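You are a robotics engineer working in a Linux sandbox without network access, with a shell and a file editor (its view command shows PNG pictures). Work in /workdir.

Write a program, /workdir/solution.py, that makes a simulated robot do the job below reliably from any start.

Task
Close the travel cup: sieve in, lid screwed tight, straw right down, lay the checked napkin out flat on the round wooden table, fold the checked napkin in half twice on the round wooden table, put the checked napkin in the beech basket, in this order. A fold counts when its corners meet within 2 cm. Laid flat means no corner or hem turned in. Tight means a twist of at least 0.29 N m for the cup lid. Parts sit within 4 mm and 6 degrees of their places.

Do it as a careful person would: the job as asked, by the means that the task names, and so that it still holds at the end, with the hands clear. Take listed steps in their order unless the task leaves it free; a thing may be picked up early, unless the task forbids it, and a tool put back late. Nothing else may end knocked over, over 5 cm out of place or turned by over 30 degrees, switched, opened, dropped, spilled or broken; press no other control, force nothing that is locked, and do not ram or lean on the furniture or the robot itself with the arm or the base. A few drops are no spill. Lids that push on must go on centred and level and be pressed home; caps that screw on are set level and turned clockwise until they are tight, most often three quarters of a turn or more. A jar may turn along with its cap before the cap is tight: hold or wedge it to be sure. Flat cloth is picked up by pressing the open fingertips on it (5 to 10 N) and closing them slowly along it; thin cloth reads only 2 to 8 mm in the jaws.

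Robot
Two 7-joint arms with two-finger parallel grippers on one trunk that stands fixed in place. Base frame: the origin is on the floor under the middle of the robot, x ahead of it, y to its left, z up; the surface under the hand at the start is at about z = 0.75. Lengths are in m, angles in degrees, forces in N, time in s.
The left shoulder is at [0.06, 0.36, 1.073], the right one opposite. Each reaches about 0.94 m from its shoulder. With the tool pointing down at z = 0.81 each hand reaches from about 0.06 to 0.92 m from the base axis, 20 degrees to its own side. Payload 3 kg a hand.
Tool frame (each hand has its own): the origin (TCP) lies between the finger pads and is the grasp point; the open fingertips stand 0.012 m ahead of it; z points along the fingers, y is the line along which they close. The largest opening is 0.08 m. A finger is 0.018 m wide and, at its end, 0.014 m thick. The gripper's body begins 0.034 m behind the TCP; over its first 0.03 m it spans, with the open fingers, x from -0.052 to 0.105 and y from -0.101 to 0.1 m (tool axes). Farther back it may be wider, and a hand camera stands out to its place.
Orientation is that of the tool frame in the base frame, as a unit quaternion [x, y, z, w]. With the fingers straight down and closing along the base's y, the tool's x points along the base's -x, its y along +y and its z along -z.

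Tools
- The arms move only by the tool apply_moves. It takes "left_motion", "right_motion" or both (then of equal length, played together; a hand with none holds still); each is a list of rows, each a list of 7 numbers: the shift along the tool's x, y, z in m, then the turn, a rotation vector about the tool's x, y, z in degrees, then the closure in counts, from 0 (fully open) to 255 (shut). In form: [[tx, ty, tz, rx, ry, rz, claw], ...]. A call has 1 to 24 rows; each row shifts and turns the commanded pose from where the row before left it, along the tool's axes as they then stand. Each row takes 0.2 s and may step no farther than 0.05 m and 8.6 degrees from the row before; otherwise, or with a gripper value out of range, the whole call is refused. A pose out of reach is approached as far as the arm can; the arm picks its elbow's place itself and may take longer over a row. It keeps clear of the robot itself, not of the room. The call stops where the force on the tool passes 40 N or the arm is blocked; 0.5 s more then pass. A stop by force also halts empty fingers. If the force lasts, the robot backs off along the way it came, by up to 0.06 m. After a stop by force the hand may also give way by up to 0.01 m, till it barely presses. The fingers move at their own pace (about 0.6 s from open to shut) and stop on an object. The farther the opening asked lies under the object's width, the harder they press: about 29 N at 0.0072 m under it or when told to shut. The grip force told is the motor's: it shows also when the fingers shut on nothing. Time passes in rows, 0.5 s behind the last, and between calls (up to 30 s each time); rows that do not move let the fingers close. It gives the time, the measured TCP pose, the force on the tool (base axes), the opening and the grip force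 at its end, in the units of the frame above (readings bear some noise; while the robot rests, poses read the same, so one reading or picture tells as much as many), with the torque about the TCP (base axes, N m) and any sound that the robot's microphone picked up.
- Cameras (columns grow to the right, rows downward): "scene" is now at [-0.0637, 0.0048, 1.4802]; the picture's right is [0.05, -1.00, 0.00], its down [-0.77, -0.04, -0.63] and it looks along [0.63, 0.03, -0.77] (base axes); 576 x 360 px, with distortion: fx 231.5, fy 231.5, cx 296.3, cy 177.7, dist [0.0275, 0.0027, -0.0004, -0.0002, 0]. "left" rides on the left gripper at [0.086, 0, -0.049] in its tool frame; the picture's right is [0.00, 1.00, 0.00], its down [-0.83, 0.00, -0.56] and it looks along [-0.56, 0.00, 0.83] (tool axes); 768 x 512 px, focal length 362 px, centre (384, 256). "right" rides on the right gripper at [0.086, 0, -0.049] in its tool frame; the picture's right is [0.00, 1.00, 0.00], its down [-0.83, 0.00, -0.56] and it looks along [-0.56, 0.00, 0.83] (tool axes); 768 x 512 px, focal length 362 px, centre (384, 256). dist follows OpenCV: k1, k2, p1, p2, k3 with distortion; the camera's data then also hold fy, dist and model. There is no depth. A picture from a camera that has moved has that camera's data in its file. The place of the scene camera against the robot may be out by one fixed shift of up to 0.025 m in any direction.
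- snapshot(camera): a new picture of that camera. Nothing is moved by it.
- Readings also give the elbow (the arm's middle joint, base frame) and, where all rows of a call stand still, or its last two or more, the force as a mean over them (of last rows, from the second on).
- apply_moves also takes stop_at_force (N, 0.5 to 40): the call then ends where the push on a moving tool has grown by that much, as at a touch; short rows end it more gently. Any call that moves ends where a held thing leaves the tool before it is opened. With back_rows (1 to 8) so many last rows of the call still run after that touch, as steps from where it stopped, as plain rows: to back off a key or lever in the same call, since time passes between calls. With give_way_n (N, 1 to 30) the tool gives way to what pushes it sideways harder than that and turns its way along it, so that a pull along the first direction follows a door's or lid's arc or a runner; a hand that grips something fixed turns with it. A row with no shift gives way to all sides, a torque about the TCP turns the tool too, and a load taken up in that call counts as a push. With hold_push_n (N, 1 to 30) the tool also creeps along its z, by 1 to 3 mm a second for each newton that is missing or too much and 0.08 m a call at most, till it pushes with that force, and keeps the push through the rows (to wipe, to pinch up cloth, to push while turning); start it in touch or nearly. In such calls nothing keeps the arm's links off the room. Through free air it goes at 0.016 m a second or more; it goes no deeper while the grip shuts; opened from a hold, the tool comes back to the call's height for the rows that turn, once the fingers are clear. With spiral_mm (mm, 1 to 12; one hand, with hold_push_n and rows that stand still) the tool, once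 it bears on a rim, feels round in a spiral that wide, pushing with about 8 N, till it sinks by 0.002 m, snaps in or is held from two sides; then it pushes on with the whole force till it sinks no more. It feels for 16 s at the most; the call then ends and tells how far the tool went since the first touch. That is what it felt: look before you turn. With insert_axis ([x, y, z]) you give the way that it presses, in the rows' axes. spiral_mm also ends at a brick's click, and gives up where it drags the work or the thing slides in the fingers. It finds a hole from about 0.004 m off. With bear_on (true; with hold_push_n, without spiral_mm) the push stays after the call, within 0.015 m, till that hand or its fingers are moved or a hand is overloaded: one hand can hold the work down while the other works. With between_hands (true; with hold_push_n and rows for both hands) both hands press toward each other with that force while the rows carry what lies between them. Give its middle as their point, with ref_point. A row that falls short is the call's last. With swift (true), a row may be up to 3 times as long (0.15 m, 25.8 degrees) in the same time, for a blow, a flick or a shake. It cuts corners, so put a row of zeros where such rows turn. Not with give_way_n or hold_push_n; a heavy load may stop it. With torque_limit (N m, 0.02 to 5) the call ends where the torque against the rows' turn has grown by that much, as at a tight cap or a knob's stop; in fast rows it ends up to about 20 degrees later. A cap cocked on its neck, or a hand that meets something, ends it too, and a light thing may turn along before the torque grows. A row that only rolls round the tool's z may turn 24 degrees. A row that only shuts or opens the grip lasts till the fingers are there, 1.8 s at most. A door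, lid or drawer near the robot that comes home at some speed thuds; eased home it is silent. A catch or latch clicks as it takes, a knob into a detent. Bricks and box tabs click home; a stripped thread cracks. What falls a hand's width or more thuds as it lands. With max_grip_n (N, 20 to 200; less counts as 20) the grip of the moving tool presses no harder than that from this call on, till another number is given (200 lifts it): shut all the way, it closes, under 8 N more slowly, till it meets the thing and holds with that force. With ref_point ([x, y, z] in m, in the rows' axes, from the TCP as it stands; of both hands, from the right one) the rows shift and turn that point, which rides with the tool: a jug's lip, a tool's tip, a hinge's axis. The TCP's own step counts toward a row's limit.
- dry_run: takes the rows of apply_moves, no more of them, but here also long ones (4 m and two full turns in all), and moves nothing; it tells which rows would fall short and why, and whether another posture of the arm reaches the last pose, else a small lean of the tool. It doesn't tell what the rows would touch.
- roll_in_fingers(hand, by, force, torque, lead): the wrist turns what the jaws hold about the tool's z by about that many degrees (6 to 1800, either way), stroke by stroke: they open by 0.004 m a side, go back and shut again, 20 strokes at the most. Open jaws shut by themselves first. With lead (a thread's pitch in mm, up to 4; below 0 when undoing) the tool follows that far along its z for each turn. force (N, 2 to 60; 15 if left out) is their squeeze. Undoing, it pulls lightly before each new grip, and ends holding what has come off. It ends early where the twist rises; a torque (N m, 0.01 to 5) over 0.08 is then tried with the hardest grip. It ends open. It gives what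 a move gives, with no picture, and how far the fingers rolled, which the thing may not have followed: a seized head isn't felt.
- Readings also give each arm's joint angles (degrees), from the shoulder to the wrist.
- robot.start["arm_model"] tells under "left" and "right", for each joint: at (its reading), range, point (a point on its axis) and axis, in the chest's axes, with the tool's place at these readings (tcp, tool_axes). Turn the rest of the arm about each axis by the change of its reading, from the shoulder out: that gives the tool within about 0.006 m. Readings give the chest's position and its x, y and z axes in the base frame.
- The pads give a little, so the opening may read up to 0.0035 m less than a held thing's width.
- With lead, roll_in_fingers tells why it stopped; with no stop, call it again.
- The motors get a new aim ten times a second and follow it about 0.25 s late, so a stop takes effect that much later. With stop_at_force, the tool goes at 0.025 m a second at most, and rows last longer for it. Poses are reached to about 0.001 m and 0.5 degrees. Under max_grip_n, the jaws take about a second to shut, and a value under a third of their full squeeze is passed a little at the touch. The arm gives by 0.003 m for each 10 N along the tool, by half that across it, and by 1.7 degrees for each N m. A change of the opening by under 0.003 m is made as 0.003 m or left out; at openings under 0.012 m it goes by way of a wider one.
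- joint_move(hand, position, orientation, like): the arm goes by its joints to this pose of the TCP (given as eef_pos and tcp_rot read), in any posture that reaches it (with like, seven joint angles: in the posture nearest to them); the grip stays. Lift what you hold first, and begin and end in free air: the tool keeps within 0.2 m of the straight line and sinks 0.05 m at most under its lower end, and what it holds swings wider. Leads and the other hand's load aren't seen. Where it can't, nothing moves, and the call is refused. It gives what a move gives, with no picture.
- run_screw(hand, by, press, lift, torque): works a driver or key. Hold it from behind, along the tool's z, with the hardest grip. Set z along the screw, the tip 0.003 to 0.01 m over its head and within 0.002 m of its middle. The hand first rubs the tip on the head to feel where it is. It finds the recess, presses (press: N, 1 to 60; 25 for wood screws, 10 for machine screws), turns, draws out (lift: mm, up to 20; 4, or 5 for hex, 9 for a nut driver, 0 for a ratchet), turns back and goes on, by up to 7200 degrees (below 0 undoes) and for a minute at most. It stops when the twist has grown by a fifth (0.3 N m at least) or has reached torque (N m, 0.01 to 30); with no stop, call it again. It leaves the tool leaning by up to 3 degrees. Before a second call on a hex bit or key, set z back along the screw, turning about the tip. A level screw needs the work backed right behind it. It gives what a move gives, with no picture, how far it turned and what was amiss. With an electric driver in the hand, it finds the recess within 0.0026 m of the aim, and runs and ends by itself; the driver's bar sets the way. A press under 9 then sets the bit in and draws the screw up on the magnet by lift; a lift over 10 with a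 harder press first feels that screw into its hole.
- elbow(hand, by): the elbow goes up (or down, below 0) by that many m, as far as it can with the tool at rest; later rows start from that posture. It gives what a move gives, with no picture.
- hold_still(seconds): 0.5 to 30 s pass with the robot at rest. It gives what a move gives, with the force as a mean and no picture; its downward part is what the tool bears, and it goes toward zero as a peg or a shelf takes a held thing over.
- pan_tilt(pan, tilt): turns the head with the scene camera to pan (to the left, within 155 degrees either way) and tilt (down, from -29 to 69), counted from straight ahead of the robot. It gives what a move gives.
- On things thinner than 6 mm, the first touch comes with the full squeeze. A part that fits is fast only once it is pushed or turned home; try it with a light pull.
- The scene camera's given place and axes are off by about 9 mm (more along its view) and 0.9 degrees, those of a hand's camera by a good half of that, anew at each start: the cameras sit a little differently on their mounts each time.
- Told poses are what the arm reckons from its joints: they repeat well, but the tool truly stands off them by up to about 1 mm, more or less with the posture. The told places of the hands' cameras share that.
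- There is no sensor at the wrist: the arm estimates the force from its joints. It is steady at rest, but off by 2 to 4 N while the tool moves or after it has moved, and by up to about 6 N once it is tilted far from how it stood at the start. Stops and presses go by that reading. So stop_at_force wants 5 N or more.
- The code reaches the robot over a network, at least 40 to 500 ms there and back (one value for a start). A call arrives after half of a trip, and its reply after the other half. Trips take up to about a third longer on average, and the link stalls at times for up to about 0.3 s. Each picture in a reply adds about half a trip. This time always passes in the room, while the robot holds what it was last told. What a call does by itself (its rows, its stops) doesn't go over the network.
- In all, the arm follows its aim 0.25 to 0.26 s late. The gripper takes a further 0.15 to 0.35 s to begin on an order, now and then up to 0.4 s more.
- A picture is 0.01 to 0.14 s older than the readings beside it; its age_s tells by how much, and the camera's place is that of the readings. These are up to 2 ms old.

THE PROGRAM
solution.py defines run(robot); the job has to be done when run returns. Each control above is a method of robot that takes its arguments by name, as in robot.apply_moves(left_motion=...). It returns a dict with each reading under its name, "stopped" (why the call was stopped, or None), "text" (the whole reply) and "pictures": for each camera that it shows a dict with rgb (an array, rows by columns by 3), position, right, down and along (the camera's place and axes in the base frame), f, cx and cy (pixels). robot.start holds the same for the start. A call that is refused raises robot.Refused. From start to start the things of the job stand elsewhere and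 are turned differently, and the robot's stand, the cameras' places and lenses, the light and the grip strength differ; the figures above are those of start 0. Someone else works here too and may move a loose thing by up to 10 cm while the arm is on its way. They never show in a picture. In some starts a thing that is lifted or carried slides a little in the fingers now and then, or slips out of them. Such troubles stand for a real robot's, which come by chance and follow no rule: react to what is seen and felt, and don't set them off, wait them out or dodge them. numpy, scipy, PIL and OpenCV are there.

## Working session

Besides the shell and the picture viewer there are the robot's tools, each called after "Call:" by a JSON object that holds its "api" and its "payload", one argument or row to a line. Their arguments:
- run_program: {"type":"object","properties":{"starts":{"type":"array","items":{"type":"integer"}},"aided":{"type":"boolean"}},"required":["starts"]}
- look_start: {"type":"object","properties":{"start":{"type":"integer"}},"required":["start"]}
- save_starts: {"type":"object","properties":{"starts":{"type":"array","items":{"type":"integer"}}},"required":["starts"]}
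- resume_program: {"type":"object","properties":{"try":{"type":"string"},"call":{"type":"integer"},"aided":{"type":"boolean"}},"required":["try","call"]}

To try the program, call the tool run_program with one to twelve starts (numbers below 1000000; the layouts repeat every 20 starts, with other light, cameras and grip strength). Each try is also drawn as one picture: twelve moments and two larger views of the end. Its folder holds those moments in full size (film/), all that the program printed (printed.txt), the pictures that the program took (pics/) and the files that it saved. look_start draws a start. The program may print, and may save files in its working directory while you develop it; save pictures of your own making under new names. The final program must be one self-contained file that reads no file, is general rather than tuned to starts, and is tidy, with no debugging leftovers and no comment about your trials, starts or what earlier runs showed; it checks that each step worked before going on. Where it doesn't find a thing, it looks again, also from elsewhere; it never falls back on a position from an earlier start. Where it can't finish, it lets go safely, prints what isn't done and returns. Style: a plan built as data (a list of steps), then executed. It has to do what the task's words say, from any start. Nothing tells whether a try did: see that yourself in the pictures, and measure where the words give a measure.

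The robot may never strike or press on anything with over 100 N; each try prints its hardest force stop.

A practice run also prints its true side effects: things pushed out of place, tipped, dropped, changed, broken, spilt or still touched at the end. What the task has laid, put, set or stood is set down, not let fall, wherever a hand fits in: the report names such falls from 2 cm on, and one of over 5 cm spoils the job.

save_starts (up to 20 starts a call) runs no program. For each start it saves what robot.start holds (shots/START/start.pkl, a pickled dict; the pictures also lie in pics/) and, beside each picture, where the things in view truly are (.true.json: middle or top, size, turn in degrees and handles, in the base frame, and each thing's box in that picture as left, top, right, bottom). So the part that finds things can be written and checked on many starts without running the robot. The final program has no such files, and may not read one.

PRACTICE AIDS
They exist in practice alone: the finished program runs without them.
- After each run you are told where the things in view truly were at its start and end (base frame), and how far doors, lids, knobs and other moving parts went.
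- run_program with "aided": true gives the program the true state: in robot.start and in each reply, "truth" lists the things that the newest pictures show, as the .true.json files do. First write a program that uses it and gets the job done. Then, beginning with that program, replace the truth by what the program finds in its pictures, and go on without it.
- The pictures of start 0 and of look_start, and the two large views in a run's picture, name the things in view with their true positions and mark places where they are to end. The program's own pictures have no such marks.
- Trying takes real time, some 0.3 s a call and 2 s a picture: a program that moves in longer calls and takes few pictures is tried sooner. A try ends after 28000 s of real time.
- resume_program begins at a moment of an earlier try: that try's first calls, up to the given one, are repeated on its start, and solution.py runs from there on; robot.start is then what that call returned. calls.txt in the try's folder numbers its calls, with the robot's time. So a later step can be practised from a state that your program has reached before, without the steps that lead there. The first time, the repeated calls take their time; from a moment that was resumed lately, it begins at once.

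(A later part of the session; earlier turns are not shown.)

```bash
cd /workdir; cat src/y_plan.py src/z_practice.py src/a_head.py; cat tmp/x41.py tmp/x42.py; cat tools/build.sh
```

```text
# ---------------------------------------------------------------- the plan

# A step that `spoils` may undo the one before it when it fails; the plan then goes back as far as is needed.
Step = namedtuple("Step", "name do check let_go tries spoils", defaults=(False,))


def make_plan(scene, cup, napkin):
    return [
        Step("find the things", scene.survey, scene.is_known, lambda: None, 3),
        Step("put the sieve in", partial(cup.seat, "sieve"), partial(cup.is_seated, "sieve"), cup.let_go, 6),
        Step("set the lid on", partial(cup.seat, "lid"), partial(cup.is_seated, "lid"), cup.let_go, 6),
        Step("screw the lid tight", cup.screw_lid, cup.is_lid_tight, cup.let_go, 5),
        Step("put the straw right down", cup.insert_straw, cup.is_straw_down, cup.let_go, 6),
        Step("lay the napkin out flat", napkin.flatten, napkin.is_flat, napkin.let_go, 10),
        Step("fold the napkin once", napkin.fold_once, napkin.is_folded_once, napkin.let_go, 5, True),
        Step("fold the napkin twice", napkin.fold_twice, napkin.is_folded_twice, napkin.let_go, 5, True),
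        Step("put the napkin in the basket", napkin.stow, napkin.is_stowed, napkin.let_go, 3, True),
    ]


def execute(plan, troubles):
    """Work through the plan; returns the names of the steps that are not done."""
    def still_holds(step):
        with suppress(*troubles):
            return step.check()

    failures, index = Counter(), 0
    while index < len(plan):
        step = plan[index]
        try:
            step.do()
            if not step.check():
                raise Failed("it does not look right")
            index += 1
        except troubles as trouble:
            print(f"Could not {step.name}: {trouble}")
            with suppress(*troubles):
                step.let_go()
            failures[step.name] += 1
            if failures[step.name] == step.tries:
                break
            while plan[index].spoils and not still_holds(plan[index - 1]):
                index -= 1
    return [step.name for step in plan[index:]]


def run(robot):
    arms = Arms(robot)
    scene = Scene(arms)
    undone = execute(make_plan(scene, CupWork(arms, scene), NapkinWork(arms, scene)), (Failed, robot.Refused))
    print("Not done: " + "; ".join(undone) if undone else "The job is done.")

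# ================= practice only =================
import json, pickle, sys, traceback, builtins, time, os
IDS={0.5548: 0, 0.4359: 1, 0.5278: 2, 0.5493: 3, 0.6294: 4, 0.6533: 5, 0.5137: 6, 0.5022: 7, 0.591: 8, 0.509: 9, 0.5123: 10, 0.4705: 11, 0.6115: 12, 0.5555: 13, 0.5399: 14, 0.5135: 15, 0.5473: 16, 0.5563: 17, 0.5921: 18, 0.606: 19}
SHIFT={**dict.fromkeys((0,2,3,6,8,14,16),(0,0)),1:(.05,.1),7:(.05,.1),4:(0,.05),11:(0,.05),5:(.05,-.05),**dict.fromkeys((9,12,13,17,18,19),(.05,.05)),10:(-.1,.1),15:(.1,0)}
def log(*a):
    with open('log.txt','a') as f: builtins.print(*a,file=f)
def say(*a): log('SAY',*a)
def mm(v): return str(np.round(np.array(v,float)*1000).astype(int).tolist()).replace(' ','')
def spread(T): return int(round(1000*max(np.linalg.norm(a-c) for a in T for c in T)))
class Spy:
    def __init__(s,robot,sid,calls=0):
        s.r=robot; s.start=robot.start; s.Refused=robot.Refused; s.n=calls; s.O=np.r_[SHIFT[sid],0]; s.things={}; s.last=robot.start; s.T=None; s.cup=True
    def where(s):
        return '<'.join([f.name for f in traceback.extract_stack()[::-1] if f.name not in('where','call','snapshot','feel','follow','press','move','go','each','view','view_from','<dictcomp>','carry','do','check','execute','<listcomp>','<lambda>','run','practise','<module>')][:3])
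    def snapshot(s,camera):
        r=s.r.snapshot(camera=camera); s.n+=1; w=s.where()
        for x in r.get('truth',[]): s.things[x['name'].split()[-1]]=x
        x=next((x for x in r.get('truth',[]) if x['name']=='checked napkin'),None)
        if x: s.T=np.array(x['own_corners'])-s.O
        cupwork=[f"{k}{mm(np.array(y['centre'])-s.O)}"+(f"t{y['tilt']}" if y['tilt'] else '') for y in r.get('truth',[]) if (k:=y['name'].split()[-1]) in('cup','sieve','lid','straw')] if s.cup else []
        log(f'#{s.n} PIC {camera} {w}',*(cupwork if s.cup else (mm(s.T),x['lies_open'],x['top_z']) if x else ()))
        with open('snaps.jsonl','a') as f: f.write(json.dumps(dict(cam=camera,tag=w,call=s.n,truth=r.get('truth',[]),t=s.last['time'],pos=list(map(float,r['pictures'][camera]['position'])),**{k:s.last[k] for k in s.last if k.endswith(('eef_pos','tcp_rot','width'))}),default=lambda a:np.array(a).tolist())+'\n')
        return r
    def __getattr__(s,name):
        def call(**k):
            L=s.last=getattr(s.r,name)(**k); s.n+=1
            out=[f"{h[0]}{mm(L[h+'_eef_pos']-s.O)} F{np.round(L[h+'_force']).astype(int).tolist()} T{L[h+'_ft_torque'][2]} w{L[h+'_width']} g{L[h+'_grasp_force']:.0f} q{np.round(L[h+'_joint angles']).astype(int).tolist()}".replace(', ',',') for h in HANDS if h+'_motion' in k or k.get('hand')==h]
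            extra=[l[:200] for l in L['text'].split('\n') if not l.startswith(('left_','right_','left joints','right joints','time','chest','head','truth','stop'))]
            log(f"#{s.n} t{L['time']:.0f} {s.where()}",*out,(L['stopped'] or '').split('; the commanded')[0][:160],*extra)
            return L
        return call
def report(spy,name):
    T=spy.T; x=spy.things.get('napkin')
    if T is None: return
    if 'flat' in name: say('FLAT',x['lies_open'],mm(T.mean(0)[:2]))
    if 'once' in name or 'first' in name: say('F1',mm([(T[3]-T[0])[:2],(T[2]-T[1])[:2]]))
    if 'twice' in name or 'second' in name or 'basket' in name: say('IN' if 'basket' in name else 'F2',spread(T),mm(T-T[3])[1:-9],x['top_z'],mm(T[3][:2]))
def practise(robot,tweak=None,resume=None,lenient=True,skip=()):
    """tweak(plan,spy,arms,scene,cup,napkin,sid) -> plan; resume: state file"""
    global print
    st=pickle.load(open(resume,'rb')) if resume else None
    sid=st['sid'] if st else IDS.get(robot.start['left_eef_pos'][0],0)
    spy=Spy(robot,sid,st['n'] if st else 0); arms=Arms(spy); scene=Scene(arms); napkin=NapkinWork(arms,scene); cup=CupWork(arms,scene); print=say
    if st:
        arms.aim=st['aim']; scene.__dict__.update(st['scene']); napkin.__dict__.update(st['napkin']); cup.__dict__.update(st['cup'])
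    plan=[s for s in make_plan(scene,cup,napkin) if not any(k in s.name for k in skip)]
    if tweak: plan=tweak(plan,spy,arms,scene,cup,napkin,sid)
    keep=lambda o:{k:v for k,v in o.__dict__.items() if k not in('arms','scene','seen') and not k.isupper() and not callable(v)}
    def wrapped(step):
        cloth='napkin' in step.name; key=next((k for k in('sieve','tight','lid','straw','flat','once','twice','first','second','even','basket') if k in step.name),step.name.split()[0])
        def do():
            pickle.dump(dict(sid=sid,n=spy.n,aim=arms.aim,scene=keep(scene),napkin=keep(napkin),cup=keep(cup)),open(f"state_{key}_{spy.n}.pkl",'wb')); log('STEP',step.name,spy.n); spy.cup=not cloth
            try: step.do()
            except Failed: log(traceback.format_exc(-4)); raise
        def check():
            ok=step.check(); report(spy,step.name)
            if key in('once','twice','basket') and not(key=='twice' and napkin.floor>TABLE): q=napkin.seen.quad(napkin.fold_azimuth); log('SIDES',mm(length(q-np.roll(q,-1,0))),napkin.seen.checks)
            if key=='tight': say('twist',round(cup.twist,2))
            if not ok and cloth and lenient: say('CHECK SAYS NO')
            return ok or (cloth and lenient)
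        return step._replace(do=do,check=check,tries=(1 if cloth else 3) if lenient else step.tries)
    hems=Napkin.hems
    def spied(self,*a):
        h=hems(self,*a); log('HEMS',mm([x.short for x in h]),round(float(self.top_corner(*a)[1]),2)); return h
    Napkin.hems=spied
    say(sid)
    for part in ([[s for s in plan if ('napkin' in s.name)==c] for c in(False,True)] if lenient else [plan]):
        try: say('undone',len(execute([wrapped(s) for s in part],(Failed,robot.Refused))),'t',round(spy.last['time'])); cup.park_left()
        except Exception as e: log(traceback.format_exc()); say('CRASH',repr(e)[:100])
"""Close the travel cup, then flatten, fold and stow the checked napkin.

Lengths are in metres, angles in degrees, forces in newtons, places in the base frame.
"""
import itertools
import re
from collections import Counter, namedtuple
from contextlib import suppress
from functools import partial

import cv2
import numpy as np
from scipy import ndimage
from scipy.optimize import differential_evolution, least_squares
from scipy.sparse import coo_matrix
from scipy.sparse.csgraph import connected_components
from scipy.spatial.transform import Rotation

TABLE = 0.75
UP = np.array([0.0, 0.0, 1.0])
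HANDS = ("left", "right")
SIDE = {"left": 1, "right": -1}


class Failed(Exception):
    """A step did not come out as it should."""


# ---------------------------------------------------------------- geometry

def unit(azimuth):
    return np.array([np.cos(np.radians(azimuth)), np.sin(np.radians(azimuth)), 0.0])


def heading(vector):
    return np.degrees(np.arctan2(vector[1], vector[0]))


def wrap(angle, middle=0.0, period=360.0):
    return (angle - middle + period / 2) % period - period / 2 + middle


def at(point, z=0.0):
    """The point at another height."""
    return np.array([point[0], point[1], z])


def length(vector):
    return np.linalg.norm(vector, axis=-1)


def normed(vector):
    return vector / np.maximum(length(vector), 1e-12)[..., None]


def box_distance(beyond):
    """The signed distance from a box, given how far a point lies beyond its faces along each axis."""
    return length(np.maximum(beyond, 0)) + np.minimum(beyond.max(-1), 0)


def circles(*rings, count=48):
    """Points on level circles about the z axis, each given as (radius, height)."""
    return np.array([radius * unit(a) + z * UP for radius, z in rings for a in np.arange(count) * 360 / count])


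def rectangle(long, wide, rounding):
    """Points on the corners of a level, rounded rectangle."""
    arc = circles((rounding, 0.0), count=16)
    shifts = [(x * (long / 2 - rounding), y * (wide / 2 - rounding), 0) for x in (-1, 1) for y in (-1, 1)]
    return np.vstack([arc + shift for shift in shifts])


def placed(points, pose):
    """The points of a body at a pose: a shift and a rotation vector in degrees."""
    return Rotation.from_rotvec(pose[3:], degrees=True).apply(points) + pose[:3]


def hull(points, flat, count):
    """Evenly spread points and outward normals of the convex outline of `flat`, the 2-d image of `points`."""
    order = cv2.convexHull(flat.astype(np.float32), returnPoints=False)[:, 0]
    order = np.r_[order, order[0]]
    sides = np.diff(flat[order], axis=0)
    run = np.r_[0, np.cumsum(length(sides))]
    marks = (np.arange(count) + 0.5) / count * run[-1]
    normals = normed(sides[np.searchsorted(run, marks) - 1] @ [[0, -1], [1, 0]])
    return np.stack([np.interp(marks, run, column) for column in points[order].T], 1), normals

SKIP=()
def run(robot): practise(robot,None,skip=SKIP)

FORCE={0:'twice',1:'twice',5:'twice',10:'twice',15:'twice',2:'twice',4:'basket',9:'basket',3:'basket',6:'once',7:'once',12:'once'}
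class Enough(Exception): pass
def tweak(plan,spy,arms,scene,cup,n,sid):
    virtual(scene); plan=[s for s in plan if not any(k in s.name for k in('sieve','lid','straw'))]; done=[]
    so=n.shake_out
    def shake():
        if spy.last['time']>800: raise Enough()
        say('SHAKE'); so()
    n.shake_out=shake
    fp=n.flap_pull
    def pull(hand,napkin,corner,about):
        p=fp(hand,napkin,corner,about); log('PULL',hand,mm([about,p])); return p
    n.flap_pull=pull
    def forced(s):
        def check():
            ok=s.check()
            if ok and not done: done.append(1); say('FORCED'); K['no']=True; return False
            return ok
        return s._replace(check=check) if FORCE[sid] in s.name else s
    K={}
    return [forced(s) for s in plan]
def virtual(scene):
    ob=scene.obstacles
    def obstacles(*but):
        keep=dict(scene.poses); real=ob(*but)
        if 'cup' not in keep: return real
        for nm,z in(('sieve',.889),('lid',.893),('straw',.948)): scene.poses[nm]=np.r_[at(scene.place('cup'),z),0,0,0]
        both=np.vstack([ob(*but),real[real[:,2]>.9]]); scene.poses.update(keep); return both
    scene.obstacles=obstacles; scene.watch=lambda *a:None
SKIP=()
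def run(robot): practise(robot,tweak,lenient=False,skip=SKIP)
#!/bin/bash
# build.sh [experiment file] : solution.py from src parts (+ practice wrapper and experiment)
cd /workdir
if [ -n "$1" ]; then cat src/[a-y]_*.py src/z_practice.py $1 > solution.py; else cat src/[a-y]_*.py > solution.py; fi
python3 -m py_compile solution.py && wc -l solution.py
```

```bash
cd /workdir; sed -n 280,465p src/h_cloth.py
```

```text
            far -= 0.005
        curve = [(self.lane(far - back), TABLE + height, azimuth, half) for back, height in self.LAYING]
        self.carry((*top, half), curve[0], step=0.03)
        arms.each(HANDS, dict(rows=3))
        self.carry(*curve)
        arms.each(HANDS, dict(jaws=0.06, by=-0.025 * unit(azimuth), rows=5), dict(rows=1), dict(z=TABLE + 0.06), step=0.01)
        self.lift_off()

    def flatten(self):
        self.choose_lane()
        if self.loose_corner is not None or len({corner.white_hems % 2 for corner in self.open_corners(self.look())}) < 2:
            self.shake_out()
            self.look()
        napkin = self.seen
        if self.draw_out(napkin):
            napkin = self.look()
        first = self.open_corner(napkin, "left")
        near = self.open_corner(napkin, "right", first).tip
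        self.scene.travel("right", dict(to=self.lane(-0.02, -0.2, 1.0), azimuth=self.azimuth + 230))
        self.take_corner("left", first)
        for _ in range(3):
            view = self.scene.view_from("right", looking_at(at(near, TABLE), 0.30, self.azimuth + 230, 20, 8))
            second = self.open_corner(self.napkin_in(view), "right", first)
            with suppress(Failed):
                self.take_corner("right", second)
                break
        self.check_grip()
        self.drape()
        far_left, far_right = self.look().quad(self.azimuth)[:2]
        far, forward = (far_left + far_right) / 2, unit(self.azimuth)
        pull = self.lane(HALF) - far
        pull += max(0.02 - pull @ forward, 0) * forward
        skew = wrap(heading(far_left - far_right) - 90 - self.azimuth)
        self.slide(far - 0.03 * forward, self.azimuth + 180, OPEN, dict(by=at(pull), turn=-skew, rows=2))

    def is_flat(self):
        napkin = self.look()
        tips = np.array([corner.tip for corner in napkin.corners() if corner.doubt < 0.6]).reshape(-1, 3)
        quad = napkin.quad(self.azimuth)
        sharp = all(length(tips - corner).min(initial=1) < 0.0135 for corner in quad)
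        return sharp and napkin.checks >= 98 and length(quad - np.roll(quad, 1, 0)).min() > NAPKIN - 0.015

    # -- the first fold

    def midline_spots(self, napkin):
        """Where the hands pinch the two ends of the line that halves the napkin."""
        far_left, far_right, near_right, near_left = napkin.quad(self.azimuth)
        left, back = normed(far_left + near_left - far_right - near_right), normed(near_left - far_left)
        self.white = {"far": napkin.has_white_hem(-back), "left": napkin.has_white_hem(left)}
        ends = {}
        for hand, far, near in (("left", far_left, near_left), ("right", far_right, near_right)):
            outward, along = SIDE[hand] * left, normed(near - far)
            end = napkin.edge((far + near) / 2 - 0.04 * outward, outward)
            ends[hand] = end + napkin.seam(end, along, -outward, self.white["far"]) * along
        left = normed(ends["left"] - ends["right"])
        return {hand: dict(to=at(end - self.PINCH_INSET * SIDE[hand] * left, TOUCH + 0.001),
                           azimuth=heading(SIDE[hand] * left), lean=LEVEL, jaws=self.PINCH_SPAN)
                for hand, end in ends.items()}

    def margins(self, stages, obstacles):
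        """The least reach to spare and the least room from the things about that the hands have at these waypoints."""
        poses = [pair for stage in stages for pair in stage.items()]
        return min(spare_reach(*pair) for pair in poses), min(clearance(obstacles, pose) for _, pose in poses)

    def tent_curve(self, along, across, skew):
        """The keys by which the napkin, hanging from its midline, is laid down that far from the usual place."""
        azimuth, hang = self.azimuth + skew, HALF - self.PINCH_SPAN / 2 + 0.012
        end = self.lane(along - hang - 0.01, across)
        sweep = [(hang + 0.04, hang + 0.045), (hang + 0.04, hang + 0.015)]
        slope = [(height + 0.016, height) for height in np.linspace(hang - 0.012, 0.045, 6)]
        return [(end + ahead * unit(azimuth), TABLE + height, azimuth)
                for ahead, height in [*sweep, *slope, (0.01, 0.03), (0, 0.022)]]

    def tent_cost(self, along, across, skew, obstacles):
        curve = self.tent_curve(along, across, skew)
        end, _, azimuth = curve[-1]
        stages = [{hand: dict(reaching(hand, pose["to"], pose["azimuth"], unit(azimuth)), jaws=0)
                   for hand, pose in side_by_side(*key, HALF - self.PINCH_INSET).items()} for key in curve]
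        pitches = np.array([pose["lean"] @ unit(azimuth) for stage in stages for pose in stage.values()])
        strip = placed(square_outline(HALF, NAPKIN), np.r_[end + 0.055 * unit(azimuth), 0, 0, azimuth])
        gap = min(*self.margins(stages, obstacles), self.scene.free(strip, 0.015).min())
        return (-min(gap, 0.008) + 0.01 * (abs(along) + abs(across))
                + 1e-4 * (abs(skew) + 0.5 * pitches.max() - 2 * min(pitches.min() + 8, 0)))

    def draw_within_reach(self):
        """Slide the flat napkin toward the robot as far as the hands need to get at its midline."""
        forward, obstacles, spots = unit(self.azimuth), self.scene.obstacles(), self.midline_spots(self.seen)
        back = max(np.arange(0, 0.1, 0.005), key=lambda back: min(0.003, *self.margins(
            [{hand: dict(spot, to=spot["to"] - back * forward) for hand, spot in spots.items()}], obstacles)) - back / 15)
        if back:
            spot = self.seen.quad(self.azimuth)[2:].mean(0) + 0.03 * forward
            while min(spare_reach("right", dict(to=at(spot - back * forward, TOUCH), azimuth=180, lean=LEVEL)),
                      self.scene.free(spot - back * forward)) < 0.005:
                spot += 0.005 * forward
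            self.slide(spot, self.azimuth + 180, OPEN, dict(by=-back * forward, rows=2))
            self.look()

    def pinch_midline(self):
        spots = self.midline_spots(self.seen)
        if length((spots["right"]["to"] - SHOULDER["right"])[:2]) < CRAMPED + 0.08:
            self.set_elbow(ELBOW_OUT)
        self.take_up(dict(reversed(spots.items())), lambda hand: [dict(jaws=0), dict(rows=2)], self.PINCH_PUSH)

    def fold_once(self):
        """Lift the napkin by its midline, so that both halves hang alike, and lay it down toward the robot."""
        arms, obstacles = self.arms, self.scene.obstacles()
        self.draw_within_reach()
        curve = self.tent_curve(*best_choice(lambda choice: self.tent_cost(*choice, obstacles),
                                             [(-0.03, 0.06), (-0.03, 0.03), (-12, 12)]))
        self.pinch_midline()
        middle, start, half = self.between_hands()
        curve, half = [(*key, half - 0.0005) for key in curve], half - 0.0005
        forward = unit(curve[0][2])
        self.carry((middle, HELD, start, half), (middle, curve[0][1], start, half), curve[0], step=0.02, hinged=True)
        arms.each(HANDS, dict(rows=3))
        self.carry(*curve, step=0.015, hinged=True)
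        arms.each(HANDS, dict(jaws=0.03, by=-0.013 * forward - 0.001 * UP, rows=3),
                  dict(by=-self.PINCH_SPAN / 3 * forward + 0.003 * UP, rows=2), dict(z=TABLE + 0.05), step=0.012)
        self.lift_off()
        self.fold_azimuth, self.scene.napkin_place = curve[0][2] + 90, curve[-1][0] + HALF / 3 * forward
        self.even_out(self.strip_hems)

    def strip_hems(self):
        """How the layers meet at the two open corners of the napkin folded once."""
        napkin, white = self.look(self.scene.napkin_place, 0.35, 0.002), self.white
        _, far, near, _ = napkin.quad(self.fold_azimuth)
        along = self.fold_azimuth = heading(far - near)
        self.loose_corner = far
        return (napkin.hems(far, (along + 90, along + 180), (white["far"], white["left"]))
                + napkin.hems(near, (along + 90, along), (white["far"], not white["left"])))

    def is_folded_once(self):
        short = max(hem.short for hem in self.strip_hems())
        quad = self.seen.quad(self.fold_azimuth)
        far, right, near, _ = length(quad - np.roll(quad, -1, 0))
        return short < 0.02 and right < NAPKIN + 0.022 and max(far, near) < HALF + 0.014 and self.seen.checks >= 45

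    # -- the second fold

    def fold_stages(self, near, azimuth, drag):
        """The hands' waypoints that matter when the strip's end at `near` is scooped, drawn back and carried over."""
        half, start, end = HALF / 2 + 0.005 - self.END_INSET, self.USUAL_FLAP - drag, NAPKIN - drag - self.SHORT_FLAP
        stages = [(-0.005, TOUCH, 0, 0, 0), (0.036, TOUCH, 0, 0, OPEN), (start, HELD, -8, 6, 0),
                  (start + self.CARRY, HELD + self.CARRY, 0, 6, 0), (end - 0.075, TOUCH + self.CARRY, 0, 6, 0),
                  (end, TOUCH, 6, 3, 0), (end + 0.02, TOUCH, 8, 3, 0.04), (end + 0.02, TOUCH + 0.05, 8, 3, 0.04)]
        return [side_by_side(near + along * unit(azimuth), z, azimuth, half, pitch, splay, jaws=jaws)
                for along, z, pitch, splay, jaws in stages]

    def fold_cost(self, middle, azimuth, drag, obstacles):
        forward = unit(azimuth)
        strip = placed(square_outline(NAPKIN + 0.01, HALF + 0.005), np.r_[middle, 0, 0, azimuth])
        end = middle + (HALF / 2 - drag) * forward
        packet = placed(square_outline(HALF + 0.01, HALF + 0.01), np.r_[end, 0, 0, azimuth])
        stages = self.fold_stages(middle - HALF * forward, azimuth, drag)
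        reach, room = self.margins(stages, obstacles)
        ease = 0.008 + 0.2 * (length((stages[0]["right"]["to"] - SHOULDER["right"])[:2]) - CRAMPED)
        gaps = np.minimum([self.scene.free(np.vstack([strip, packet])).min(), reach, room - 0.008, ease], 0.008)
        return -gaps.sum() + 0.025 * drag - 0.018 * middle[0] + 1e-4 * abs(azimuth - self.azimuth)

    def glide(self, outline, start, goal, grip_turn, overhang=0.02):
        """Slide the folded cloth past the things about; `start` and `goal` each give its middle and its azimuth."""
        way, turn = [], goal[1] - start[1]
        for share in np.linspace(0, 1, 10)[1:]:
            straight = start[0] + share * (goal[0] - start[0])
            places = grid(straight, 0.06 * (share < 1), 0.004).reshape(-1, 3)
            turned = placed(outline, [0, 0, 0, 0, 0, start[1] + share * turn])
            gaps = self.scene.free(places[:, None] + turned, overhang).min(1)
            worth = np.minimum(gaps, 0.012) - 0.1 * length(places - straight)
            way.append(dict(to=places[worth.argmax(), :2], turn=turn / 9))
        self.slide(start[0], start[1] + grip_turn, OPEN, *way)

    def turn_strip(self, napkin):
        """Turn the strip end on to the robot and slide it to where both hands can fold it."""
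        obstacles = self.scene.obstacles()
        obstacles = obstacles[length((obstacles - self.centre)[:, :2]) < 0.35]
        along, across, skew, _ = best_choice(
            lambda c: self.fold_cost(self.lane(c[0], c[1]), self.azimuth + c[2], c[3], obstacles),
            [(-0.04, 0.17), (-0.09, 0.09), (-12, 12), (0, 0.2)])
        start = (napkin.quad(self.fold_azimuth).mean(0), self.fold_azimuth)
        goal = self.scene.napkin_place, self.fold_azimuth = self.lane(along, across), self.azimuth + skew
        self.glide(square_outline(NAPKIN + 0.01, HALF + 0.005), start, goal, 270)

    def fold_twice(self):
        """Take the strip's near end by both corners and lay it on the far end."""
        self.turn_strip(self.seen)
        far = self.take_end(self.look())
```

```bash
cd /workdir; cat src/d_napkin.py src/e_arms.py
```

```text
# ---------------------------------------------------------------- the napkin

NAPKIN = 0.33
CHECK = NAPKIN / 10
STRIPE = 0.0112

Corner = namedtuple("Corner", "tip inward white_hems doubt")
# A place on the outline, the way out there, and how far the top layer ends short of it.
Hem = namedtuple("Hem", "place outward short")


def band(inside, white_hem):
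    """Whether the checks are green this far inside a hem of that kind."""
    return inside % CHECK > STRIPE if white_hem else inside % CHECK < CHECK - STRIPE


class Napkin:
    """The napkin as one view shows it: its outline at height z, counter-clockwise in 1 mm steps."""

    def __init__(self, view, near, others=(), z=TABLE + 0.001, colour=pale):
        self.view, self.z, self.others = view, z, list(others)
        ground = grid(at(near, z), 0.35, 0.001)
        pixels = view.pixels(ground)
        free = view.shows(pixels, self.others).astype(np.uint8)
        checks = cv2.morphologyEx(free & (view.read(green, pixels) > 0.035), cv2.MORPH_OPEN, np.ones((3, 3)))
        if checks.sum() < 1500:
            raise Failed("the napkin is not in view")
        away, tone = cv2.distanceTransform(1 - checks, cv2.DIST_L2, 5), view.read(colour, pixels)
        wood = np.median(tone[(free > 0) & (away > 18) & (away < 40)])
        cloth = ndimage.binary_fill_holes((free > 0) & (away < 17) & (tone > wood + 0.035))
        labels, count = ndimage.label(cv2.morphologyEx(cloth.astype(np.uint8), cv2.MORPH_OPEN, np.ones((2, 2))))
        worth = checks / (0.02 + length((ground - near)[..., :2])) ** 2
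        cloth = labels == 1 + np.argmax(ndimage.sum(worth, labels, range(1, count + 1)))
        rim = max(cv2.findContours(cloth.astype(np.uint8), cv2.RETR_EXTERNAL, cv2.CHAIN_APPROX_NONE)[0], key=len)
        rim = ndimage.gaussian_filter1d(ground[rim[:, 0, 1], rim[:, 0, 0]], 1.0, axis=0, mode="wrap")
        run = np.r_[0, np.cumsum(length(np.diff(rim, axis=0)))]
        self.outline = np.stack([np.interp(np.arange(0, run[-1], 0.001), run, column) for column in rim.T], 1)
        self.normals = np.cross(normed(np.roll(self.outline, -6, 0) - np.roll(self.outline, 6, 0)), UP)
        self.area, self.middle = cloth.sum() * 1e-6, ground[cloth].mean(0)
        self.whole = view.shows(view.pixels(self.middle + 1.03 * (self.outline - self.middle))).all()
        self.green_level = 0.45 * np.median(view.read(green, pixels)[cloth & (checks > 0)])
        labels, count = ndimage.label(ndimage.binary_erosion(cloth & self.is_green(ground), iterations=2))
        sizes = np.bincount(labels.ravel())[1:]
        self.checks = int(np.sum((sizes > 130) & (sizes < 650)))

    def is_green(self, points):
        return self.view.read(green, self.view.pixels(points)) > self.green_level

    def corners(self):
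        """The napkin's own corners that lie open: square, sharp, and with the checks running along their hems."""
        outline, found = self.outline, []
        ahead, behind = np.roll(outline, -15, 0) - outline, np.roll(outline, 15, 0) - outline
        angles = (heading(behind.T) - heading(ahead.T)) % 360
        for i in np.nonzero((angles == ndimage.minimum_filter1d(angles, 31, mode="wrap")) & (angles < 130))[0]:
            hems = [outline[(i + way * np.arange(4, 26)) % len(outline)] for way in (1, -1)]
            ways = [np.linalg.svd(hem - hem.mean(0))[2][0] for hem in hems]
            ways = [way * np.sign(way @ (hem.mean(0) - outline[i])) for way, hem in zip(ways, hems)]
            back = np.linalg.lstsq(np.stack([ways[0], -ways[1]], 1), hems[1].mean(0) - hems[0].mean(0), rcond=None)[0]
            tip = hems[0].mean(0) + back[0] * ways[0]
            s, t = np.meshgrid(*[np.arange(0.003, 0.029, 0.001)] * 2)
            seen = self.is_green(tip + s[..., None] * ways[0] + t[..., None] * ways[1])
            wrong, white = min((np.mean(seen != (band(s, a) & band(t, b))), a + b) for a in (0, 1) for b in (0, 1))
            doubt = wrong + abs(ways[0] @ ways[1] - 0.08) / 2 + 30 * length(outline - tip).min()
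            found.append(Corner(tip, heading(ways[0] + ways[1]), white, doubt))
        return sorted(found, key=lambda corner: corner.doubt)

    def has_white_hem(self, outward):
        """Whether the hem that faces this way is the white one, rather than the hem opposite."""
        shares = [self.is_green(self.outline[self.normals @ way > 0.9] - 0.005 * way).mean() for way in (outward, -outward)]
        return shares[0] < shares[1]

    def seam(self, point, along, across, from_white, checks=2, middle=0.0):
        """How far along from a point, near `middle`, the pattern starts anew as at a white hem or as at a green one.

        The stripes are read over so many checks' length round the point, on a band that runs across from it.
        """
        s, t = np.meshgrid(np.arange(-0.5, 0.5, 0.01) * checks * CHECK, np.arange(0.003, 0.029, 0.001))
        pixels = self.view.pixels(point + s[..., None] * along + t[..., None] * across)
        tone = np.ma.masked_array(self.view.read(green, pixels), ~self.view.shows(pixels, self.others))
        pallor = (tone.mean(1, keepdims=True) - tone).filled(0)
        stripe = np.angle(np.sum(pallor * np.exp(2j * np.pi * s / CHECK))) / (2 * np.pi) * CHECK
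        return wrap(stripe + (-0.5 if from_white else 0.5) * STRIPE, middle, CHECK)

    def top_corner(self, tip, inward, white_hems):
        """The corner of the top layer near a corner of the outline, and how well the checks there bear it out.

        `inward` holds the azimuths that lead in from the layer's two hems, `white_hems` the kinds of these.
        """
        s, t = np.meshgrid(np.arange(-0.004, 0.125, 0.001), np.arange(-0.008, 0.09, 0.001), indexing="ij")
        u, v = s[:70, :70] - s.min(), t[:70, :70] - t.min()
        fade = np.exp(-np.hypot(u, v) / 0.04)
        checks = np.float32(((band(u, white_hems[0]) & band(v, white_hems[1])) - 0.5) * fade / fade.sum())
        best = (-np.inf, None, 0.0)
        for skews in itertools.product((-6, 0, 6), repeat=2):
            points = tip + s[..., None] * unit(inward[0] + skews[0]) + t[..., None] * unit(inward[1] + skews[1])
            agree = 0.5 + 2 * cv2.matchTemplate(np.float32(self.is_green(points) - 0.5), checks, cv2.TM_CCORR)
            worth = agree - 3.5 * s[:len(agree), :1]
            cell = np.unravel_index(worth.argmax(), worth.shape)
            best = max(best, (worth[cell], points[cell], agree[cell]), key=lambda found: found[0])
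        return best[1:]

    def hems(self, tip, inward, white_hems):
        """How the layers meet at the two hems next to a corner of the outline."""
        top, support = self.top_corner(tip, inward, white_hems)
        if support < 0.7:
            raise Failed("the top layer's corner is not to be seen")
        ways = [unit(azimuth) for azimuth in inward]
        places = [self.edge(top + 0.02 * way + 0.016 * other, -way) for way, other in (ways, ways[::-1])]
        return [Hem(place, -way, (top - place) @ way) for place, way in zip(places, ways)]

    def edge(self, point, outward, band=0.008):
        """The outline's farthest place from `point` in a direction."""
        offsets = self.outline - point
        near = (np.abs(offsets @ np.cross(UP, outward)) < band) & (offsets @ outward > 0)
        if not near.any():
            raise Failed("the napkin does not lie where it should")
        return at(point + np.percentile(offsets[near] @ outward, 75) * outward, self.z)

    def tip(self, near, outward, within=0.04):
        """The outline's outermost point near a place, or None where it cannot be seen."""
        points = self.outline[length((self.outline - near)[:, :2]) < within]
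        if not len(points):
            return None
        tip = points[(points @ outward).argmax()]
        clear = self.view.shows(self.view.pixels(tip + circles((0.004, 0.0), count=8))).all()
        return tip if clear and length((tip - near)[:2]) < within - 0.003 else None

    def quad(self, azimuth):
        """Where the four sides meet: far left, far right, near right and near left, looking along the azimuth."""
        box = cv2.minAreaRect((self.outline[:, :2] * 1000).astype(np.float32))
        forward, lines = wrap(box[2], azimuth, 90), []
        for side in range(4):
            outward, along = unit(forward + 90 - 90 * side), unit(forward - 90 * side)
            out, run = self.outline @ outward, self.outline @ along
            keep = (self.normals @ outward > 0.85) & (out > out.max() - 0.04)
            if keep.sum() < 40:
                raise Failed("the napkin has no straight sides")
            slope, offset = np.polyfit(run[keep], out[keep], 1)
            lines.append(np.r_[(outward - slope * along)[:2], offset])
        pairs = np.array([[lines[side], lines[(side + 1) % 4]] for side in range(4)])
        return np.array([at(np.linalg.solve(pair[:, :2], pair[:, 2]), self.z) for pair in pairs])


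# ---------------------------------------------------------------- the arms
#
# A waypoint is a dict. "to" and "z" give the grasp point and "by" shifts it; "azimuth" is the direction in which
# the hand's camera stands out and "turn" changes it; "lean" is the level vector, in degrees, toward which the
# fingers lean from straight down; "jaws" is the opening; "rows" is the least number of rows to take.

SHOULDER = {"left": np.array([0.06, 0.36, 1.073]), "right": np.array([0.06, -0.36, 1.073])}
MID_AZIMUTH = {"left": 100.0, "right": 240.0}
CAMERA_PLACE, CAMERA_TILT = np.array([0.086, 0.0, -0.049]), 34.2
OPEN, LEVEL = 0.08, np.zeros(3)
LEANS = sorted(range(-35, 66), key=abs)
PARK = {"left": dict(to=(0.42, 0.30, 1.08), azimuth=110, lean=LEVEL, jaws=OPEN),
        "right": dict(to=(0.50, -0.55, 1.08), azimuth=200, lean=LEVEL, jaws=OPEN)}
# Joint angles of the right arm: its elbow up as usual, out of the left arm's way, and inward for work at the table's edge.
ELBOW_UP, ELBOW_OUT = [0, 0, 0, 135, 0, 55, -90], [-85, 40, 55, 145, -80, 40, -41]
ELBOW_IN = [5, 20, -50, 148, 90, 65, -72]


def tool_axes(azimuth, lean):
    upright = np.stack([unit(azimuth), unit(azimuth - 90), -UP], 1)
    return cv2.Rodrigues(np.radians([lean[1], -lean[0], 0.0]))[0] @ upright


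def hand_boxes(jaws):
    """The hand as boxes in the tool's axes, each with its least and greatest x, y and z; the last four are fingers."""
    y = jaws / 2
    return np.array([[-.031, .031, -.102, .102, -.11, -.034], [-.053, 0, -.019, .019, -.085, -.043],
                     [.068, .106, -.016, .016, -.075, -.034], [0, .08, -.008, .008, -.10, -.05],
                     [-.046, .046, -.02, .02, -.3, -.1], [-.036, .036, -.036, .036, -.3, -.1],
                     [-.02, .02, -.046, .046, -.3, -.1],
                     [-.01, .01, y, y + .015, -.01, .012], [-.012, .012, y, y + .026, -.034, -.008],
                     [-.01, .01, -y - .015, -y, -.01, .012], [-.012, .012, -y - .026, -y, -.034, -.008]])


def clearance(points, pose):
    """How near the hand at a full waypoint comes to any of the points, up to 3 cm; below zero inside it."""
    local = (points - pose["to"]) @ tool_axes(pose["azimuth"], pose["lean"])
    local = local[((local > (-0.085, -0.135, -0.33)) & (local < (0.14, 0.135, 0.045))).all(1), None]
    boxes = hand_boxes(pose.get("jaws", OPEN))
    return box_distance(np.maximum(boxes[:, 0::2] - local, local - boxes[:, 1::2])).min(initial=0.03)


def spare_reach(hand, pose):
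    """How far the wrist at a full waypoint stays from the far and the near end of the arm's reach."""
    fingers = tool_axes(pose["azimuth"], pose["lean"])[:, 2]
    wrist = pose["to"] - 0.207 * fingers - SHOULDER[hand]
    along = wrist @ fingers
    stretch = np.hypot(along, np.sqrt(max(wrist @ wrist - along ** 2, 0)) - 0.088)
    return min(0.719 - stretch, stretch - 0.215)


def reaching(hand, place, azimuth, toward=None, spare=0.008, lean=LEVEL):
    """The waypoint at a place with the least further lean, along `toward`, that leaves the arm reach to spare."""
    toward = normed(at(place - SHOULDER[hand])) if toward is None else toward
    best = (-np.inf, None)
    for angle in LEANS:
        pose = dict(to=place, azimuth=azimuth, lean=lean + angle * toward)
        best = max(best, (spare_reach(hand, pose), pose), key=lambda pair: pair[0])
        if best[0] >= spare:
            break
    return best[1]


def within_reach(hand, pose):
    """The waypoint, shifted level toward or away from the shoulder if the arm would not get there."""
    outward = normed(at(pose["to"] - SHOULDER[hand]))
    poses = [dict(pose, to=pose["to"] + 0.01 * shift * outward) for shift in sorted(range(-30, 20), key=abs)]
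    return next((shifted for shifted in poses if spare_reach(hand, shifted) > 0.02), pose)


def looking_at(target, distance, azimuth, lean=0.0, above=12.0):
    """The waypoint from which the hand's camera sees the target that many degrees above its picture's middle."""
    angle = np.radians(CAMERA_TILT - above)
    sight = CAMERA_PLACE + distance * np.array([-np.sin(angle), 0, np.cos(angle)])
    lean = lean * unit(azimuth)
    return dict(to=target - tool_axes(azimuth, lean) @ sight, azimuth=azimuth, lean=lean)


class Arms:
    """Leads the hands through waypoints and keeps track of what they were last told."""

    def __init__(self, robot):
        self.robot, self.state = robot, robot.start
        self.aim = {hand: self.measured(hand) for hand in HANDS}

    def place(self, hand):
        return np.array(self.state[hand + "_eef_pos"])

    def axes(self, hand):
        return Rotation.from_quat(self.state[hand + "_tcp_rot"]).as_matrix()

    def width(self, hand):
        return self.state[hand + "_width"]

    def measured(self, hand):
        """The hand's state as a vector: place, azimuth, lean and opening."""
        camera, _, fingers = self.axes(hand).T
        lean = normed(fingers[:2]) * np.degrees(np.arctan2(length(fingers[:2]), -fingers[2]))
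        azimuth = heading(Rotation.from_rotvec([-lean[1], lean[0], 0], degrees=True).apply(camera))
        return np.r_[self.place(hand), wrap(azimuth, MID_AZIMUTH[hand]), lean, self.width(hand)]

    def bodies(self, hand):
        """The corners of the hand's boxes, where they now are."""
        corners = [list(itertools.product(*box.reshape(3, 2))) for box in hand_boxes(self.width(hand))]
        return self.place(hand) + np.array(corners) @ self.axes(hand).T

    @staticmethod
    def waypoint(aim):
        return dict(to=aim[:3], azimuth=aim[3], lean=at(aim[4:6]), jaws=aim[6])

    @staticmethod
    def advanced(hand, before, way):
        """The aim at a waypoint; the hand leans further where the arm would not get there otherwise."""
        aim = before.copy()
        to = way.get("to", ())
        aim[:len(to)] = to
        aim[2] = way.get("z", aim[2])
        aim[:3] += way.get("by", 0)
        aim[3] = wrap(way.get("azimuth", aim[3]), MID_AZIMUTH[hand]) + way.get("turn", 0)
        aim[4:6] = way.get("lean", aim[4:6])[:2]
        aim[6] = way.get("jaws", aim[6])
        if length((aim - before)[:3]) > 0.005:
            aim[4:6] = reaching(hand, aim[:3], aim[3], spare=0.001, lean=at(aim[4:6]))["lean"][:2]
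        return aim

    def paths(self, ways, step=0.04, turn=8):
        """The aims, row by row, that take the hands through their waypoints together."""
        paths = {hand: [self.aim[hand]] for hand in ways}
        for stage in itertools.zip_longest(*ways.values(), fillvalue={}):
            goals = [self.advanced(hand, paths[hand][-1], way) for hand, way in zip(ways, stage)]
            changes = np.array([goal - paths[hand][-1] for hand, goal in zip(ways, goals)])
            rows = max(max(way.get("rows", 1) for way in stage), length(changes[:, :3]).max() / step,
                       (np.abs(changes[:, 3]) + length(changes[:, 4:6])).max() / turn)
            for hand, goal in zip(ways, goals):
                paths[hand] += list(np.linspace(paths[hand][-1], goal, int(np.ceil(rows - 1e-6)) + 1)[1:])
        return paths

    @staticmethod
    def row(before, after):
        axes = tool_axes(before[3], before[4:6])
        turn = Rotation.from_matrix(axes.T @ tool_axes(after[3], after[4:6])).as_rotvec(degrees=True)
        return np.r_[axes.T @ (after - before)[:3], turn].tolist() + [round(255 * (1 - np.clip(after[6] / OPEN, 0, 1)))]

    def aim_after(self, hand, path, push):
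        """What the hand is told once a call along this path has ended."""
        now, stop, aim = self.measured(hand), self.state["stopped"], path[-1].copy()
        if stop:
            row = re.search(r"row (\d+)", stop)
            last = min(int(row.group(1)), len(path) - 1) if row else len(path) - 1
            aim, step = path[last].copy(), path[last] - path[last - 1]
            if "row's line" in stop and step[:3].any():
                aim[:6] += step[:6] * ((now - aim)[:3] @ step[:3]) / (step[:3] @ step[:3])
            else:
                aim[:6] = now[:6]
        elif push:
            fingers = tool_axes(aim[3], aim[4:6])[:, 2]
            aim[:3] += fingers * ((now - aim)[:3] @ fingers + 0.0003 * push)
        elif length(self.state[hand + "_force"]) < 8:
            for part, tolerance in ((slice(0, 3), 0.0016), (slice(3, 6), 1.0)):
                if np.abs(now - aim)[part].max() > tolerance:
                    aim[part] = now[part]
        return aim

    def feel(self, ways, step=0.04, turn=8, **options):
        """Move the hands, each through its list of waypoints; returns why they were stopped, or None."""
        return self.follow(self.paths(ways, step, turn), **options)

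    def follow(self, paths, **options):
        for first in range(0, max(map(len, paths.values())) - 1, 24):
            parts = {hand: path[first:first + 25] for hand, path in paths.items()}
            motions = {hand + "_motion": list(map(self.row, part, part[1:])) for hand, part in parts.items()}
            self.state = self.robot.apply_moves(**motions, **options)
            for hand, part in parts.items():
                self.aim[hand] = self.aim_after(hand, part, options.get("hold_push_n"))
            if self.state["stopped"]:
                return self.state["stopped"]
        return None

    def remainder(self, paths, pressing):
        """What is left of the paths after a stop; hands that are pressing go on at the height they have come to."""
        weights = np.array([1, 1, not pressing, 0.002, 0.002, 0.002, 1])
        gaps = sum(length((np.array(path) - self.aim[hand]) * weights) for hand, path in paths.items())
        done = np.nonzero(gaps < gaps.min() + 1e-5)[0][-1]
        rises = {hand: (self.aim[hand] - path[done]) * (weights == 0) for hand, path in paths.items()}
        return {hand: [self.aim[hand]] + [aim + rises[hand] for aim in path[done + 1:]] for hand, path in paths.items()}

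    def press(self, ways, push, step=0.04, turn=8):
        """As `feel`, bearing down with that force all the way, and going on from wherever a jolt ends the move."""
        paths = self.paths(ways, step, turn)
        for _ in range(10):
            if not self.follow(paths, hold_push_n=push):
                return
            paths = self.remainder(paths, True)
        raise Failed("the fingers keep catching on the cloth")

    def move(self, ways, step=0.04, turn=8, **options):
        """As `feel`, for moves that have to arrive. Cloth that settles between narrow jaws does not end them."""
        paths, narrow = self.paths(ways, step, turn), max(map(self.width, ways)) < 0.03
        stop = self.follow(paths, **options)
        if stop and narrow and "left the tool" in stop:
            stop = self.follow(self.remainder(paths, False), **options)
        if stop:
            raise Failed("a move was stopped: " + stop.split(";")[0])
        for hand, path in paths.items():
            if length(self.place(hand) - path[-1][:3]) > 0.012:
                raise Failed(f"the {hand} hand fell short of its place")

    def swing(self, hand, like, waypoint=None):
        """Bring an arm into the posture nearest to these joint angles, with its hand at a waypoint or where it is."""
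        aim = self.aim[hand] = self.advanced(hand, self.aim[hand], waypoint or {})
        orientation = Rotation.from_matrix(tool_axes(aim[3], aim[4:6])).as_quat()
        try:
            self.state = self.robot.joint_move(hand=hand, position=aim[:3].tolist(), orientation=orientation.tolist(),
                                               like=like)
        finally:
            aim[:6] = self.measured(hand)[:6]

    def go(self, hand, *way, **options):
        self.move({hand: way}, **options)

    def each(self, hands, *way, **options):
        """Move several hands through the same waypoints."""
        self.move({hand: way for hand in hands}, **options)
```

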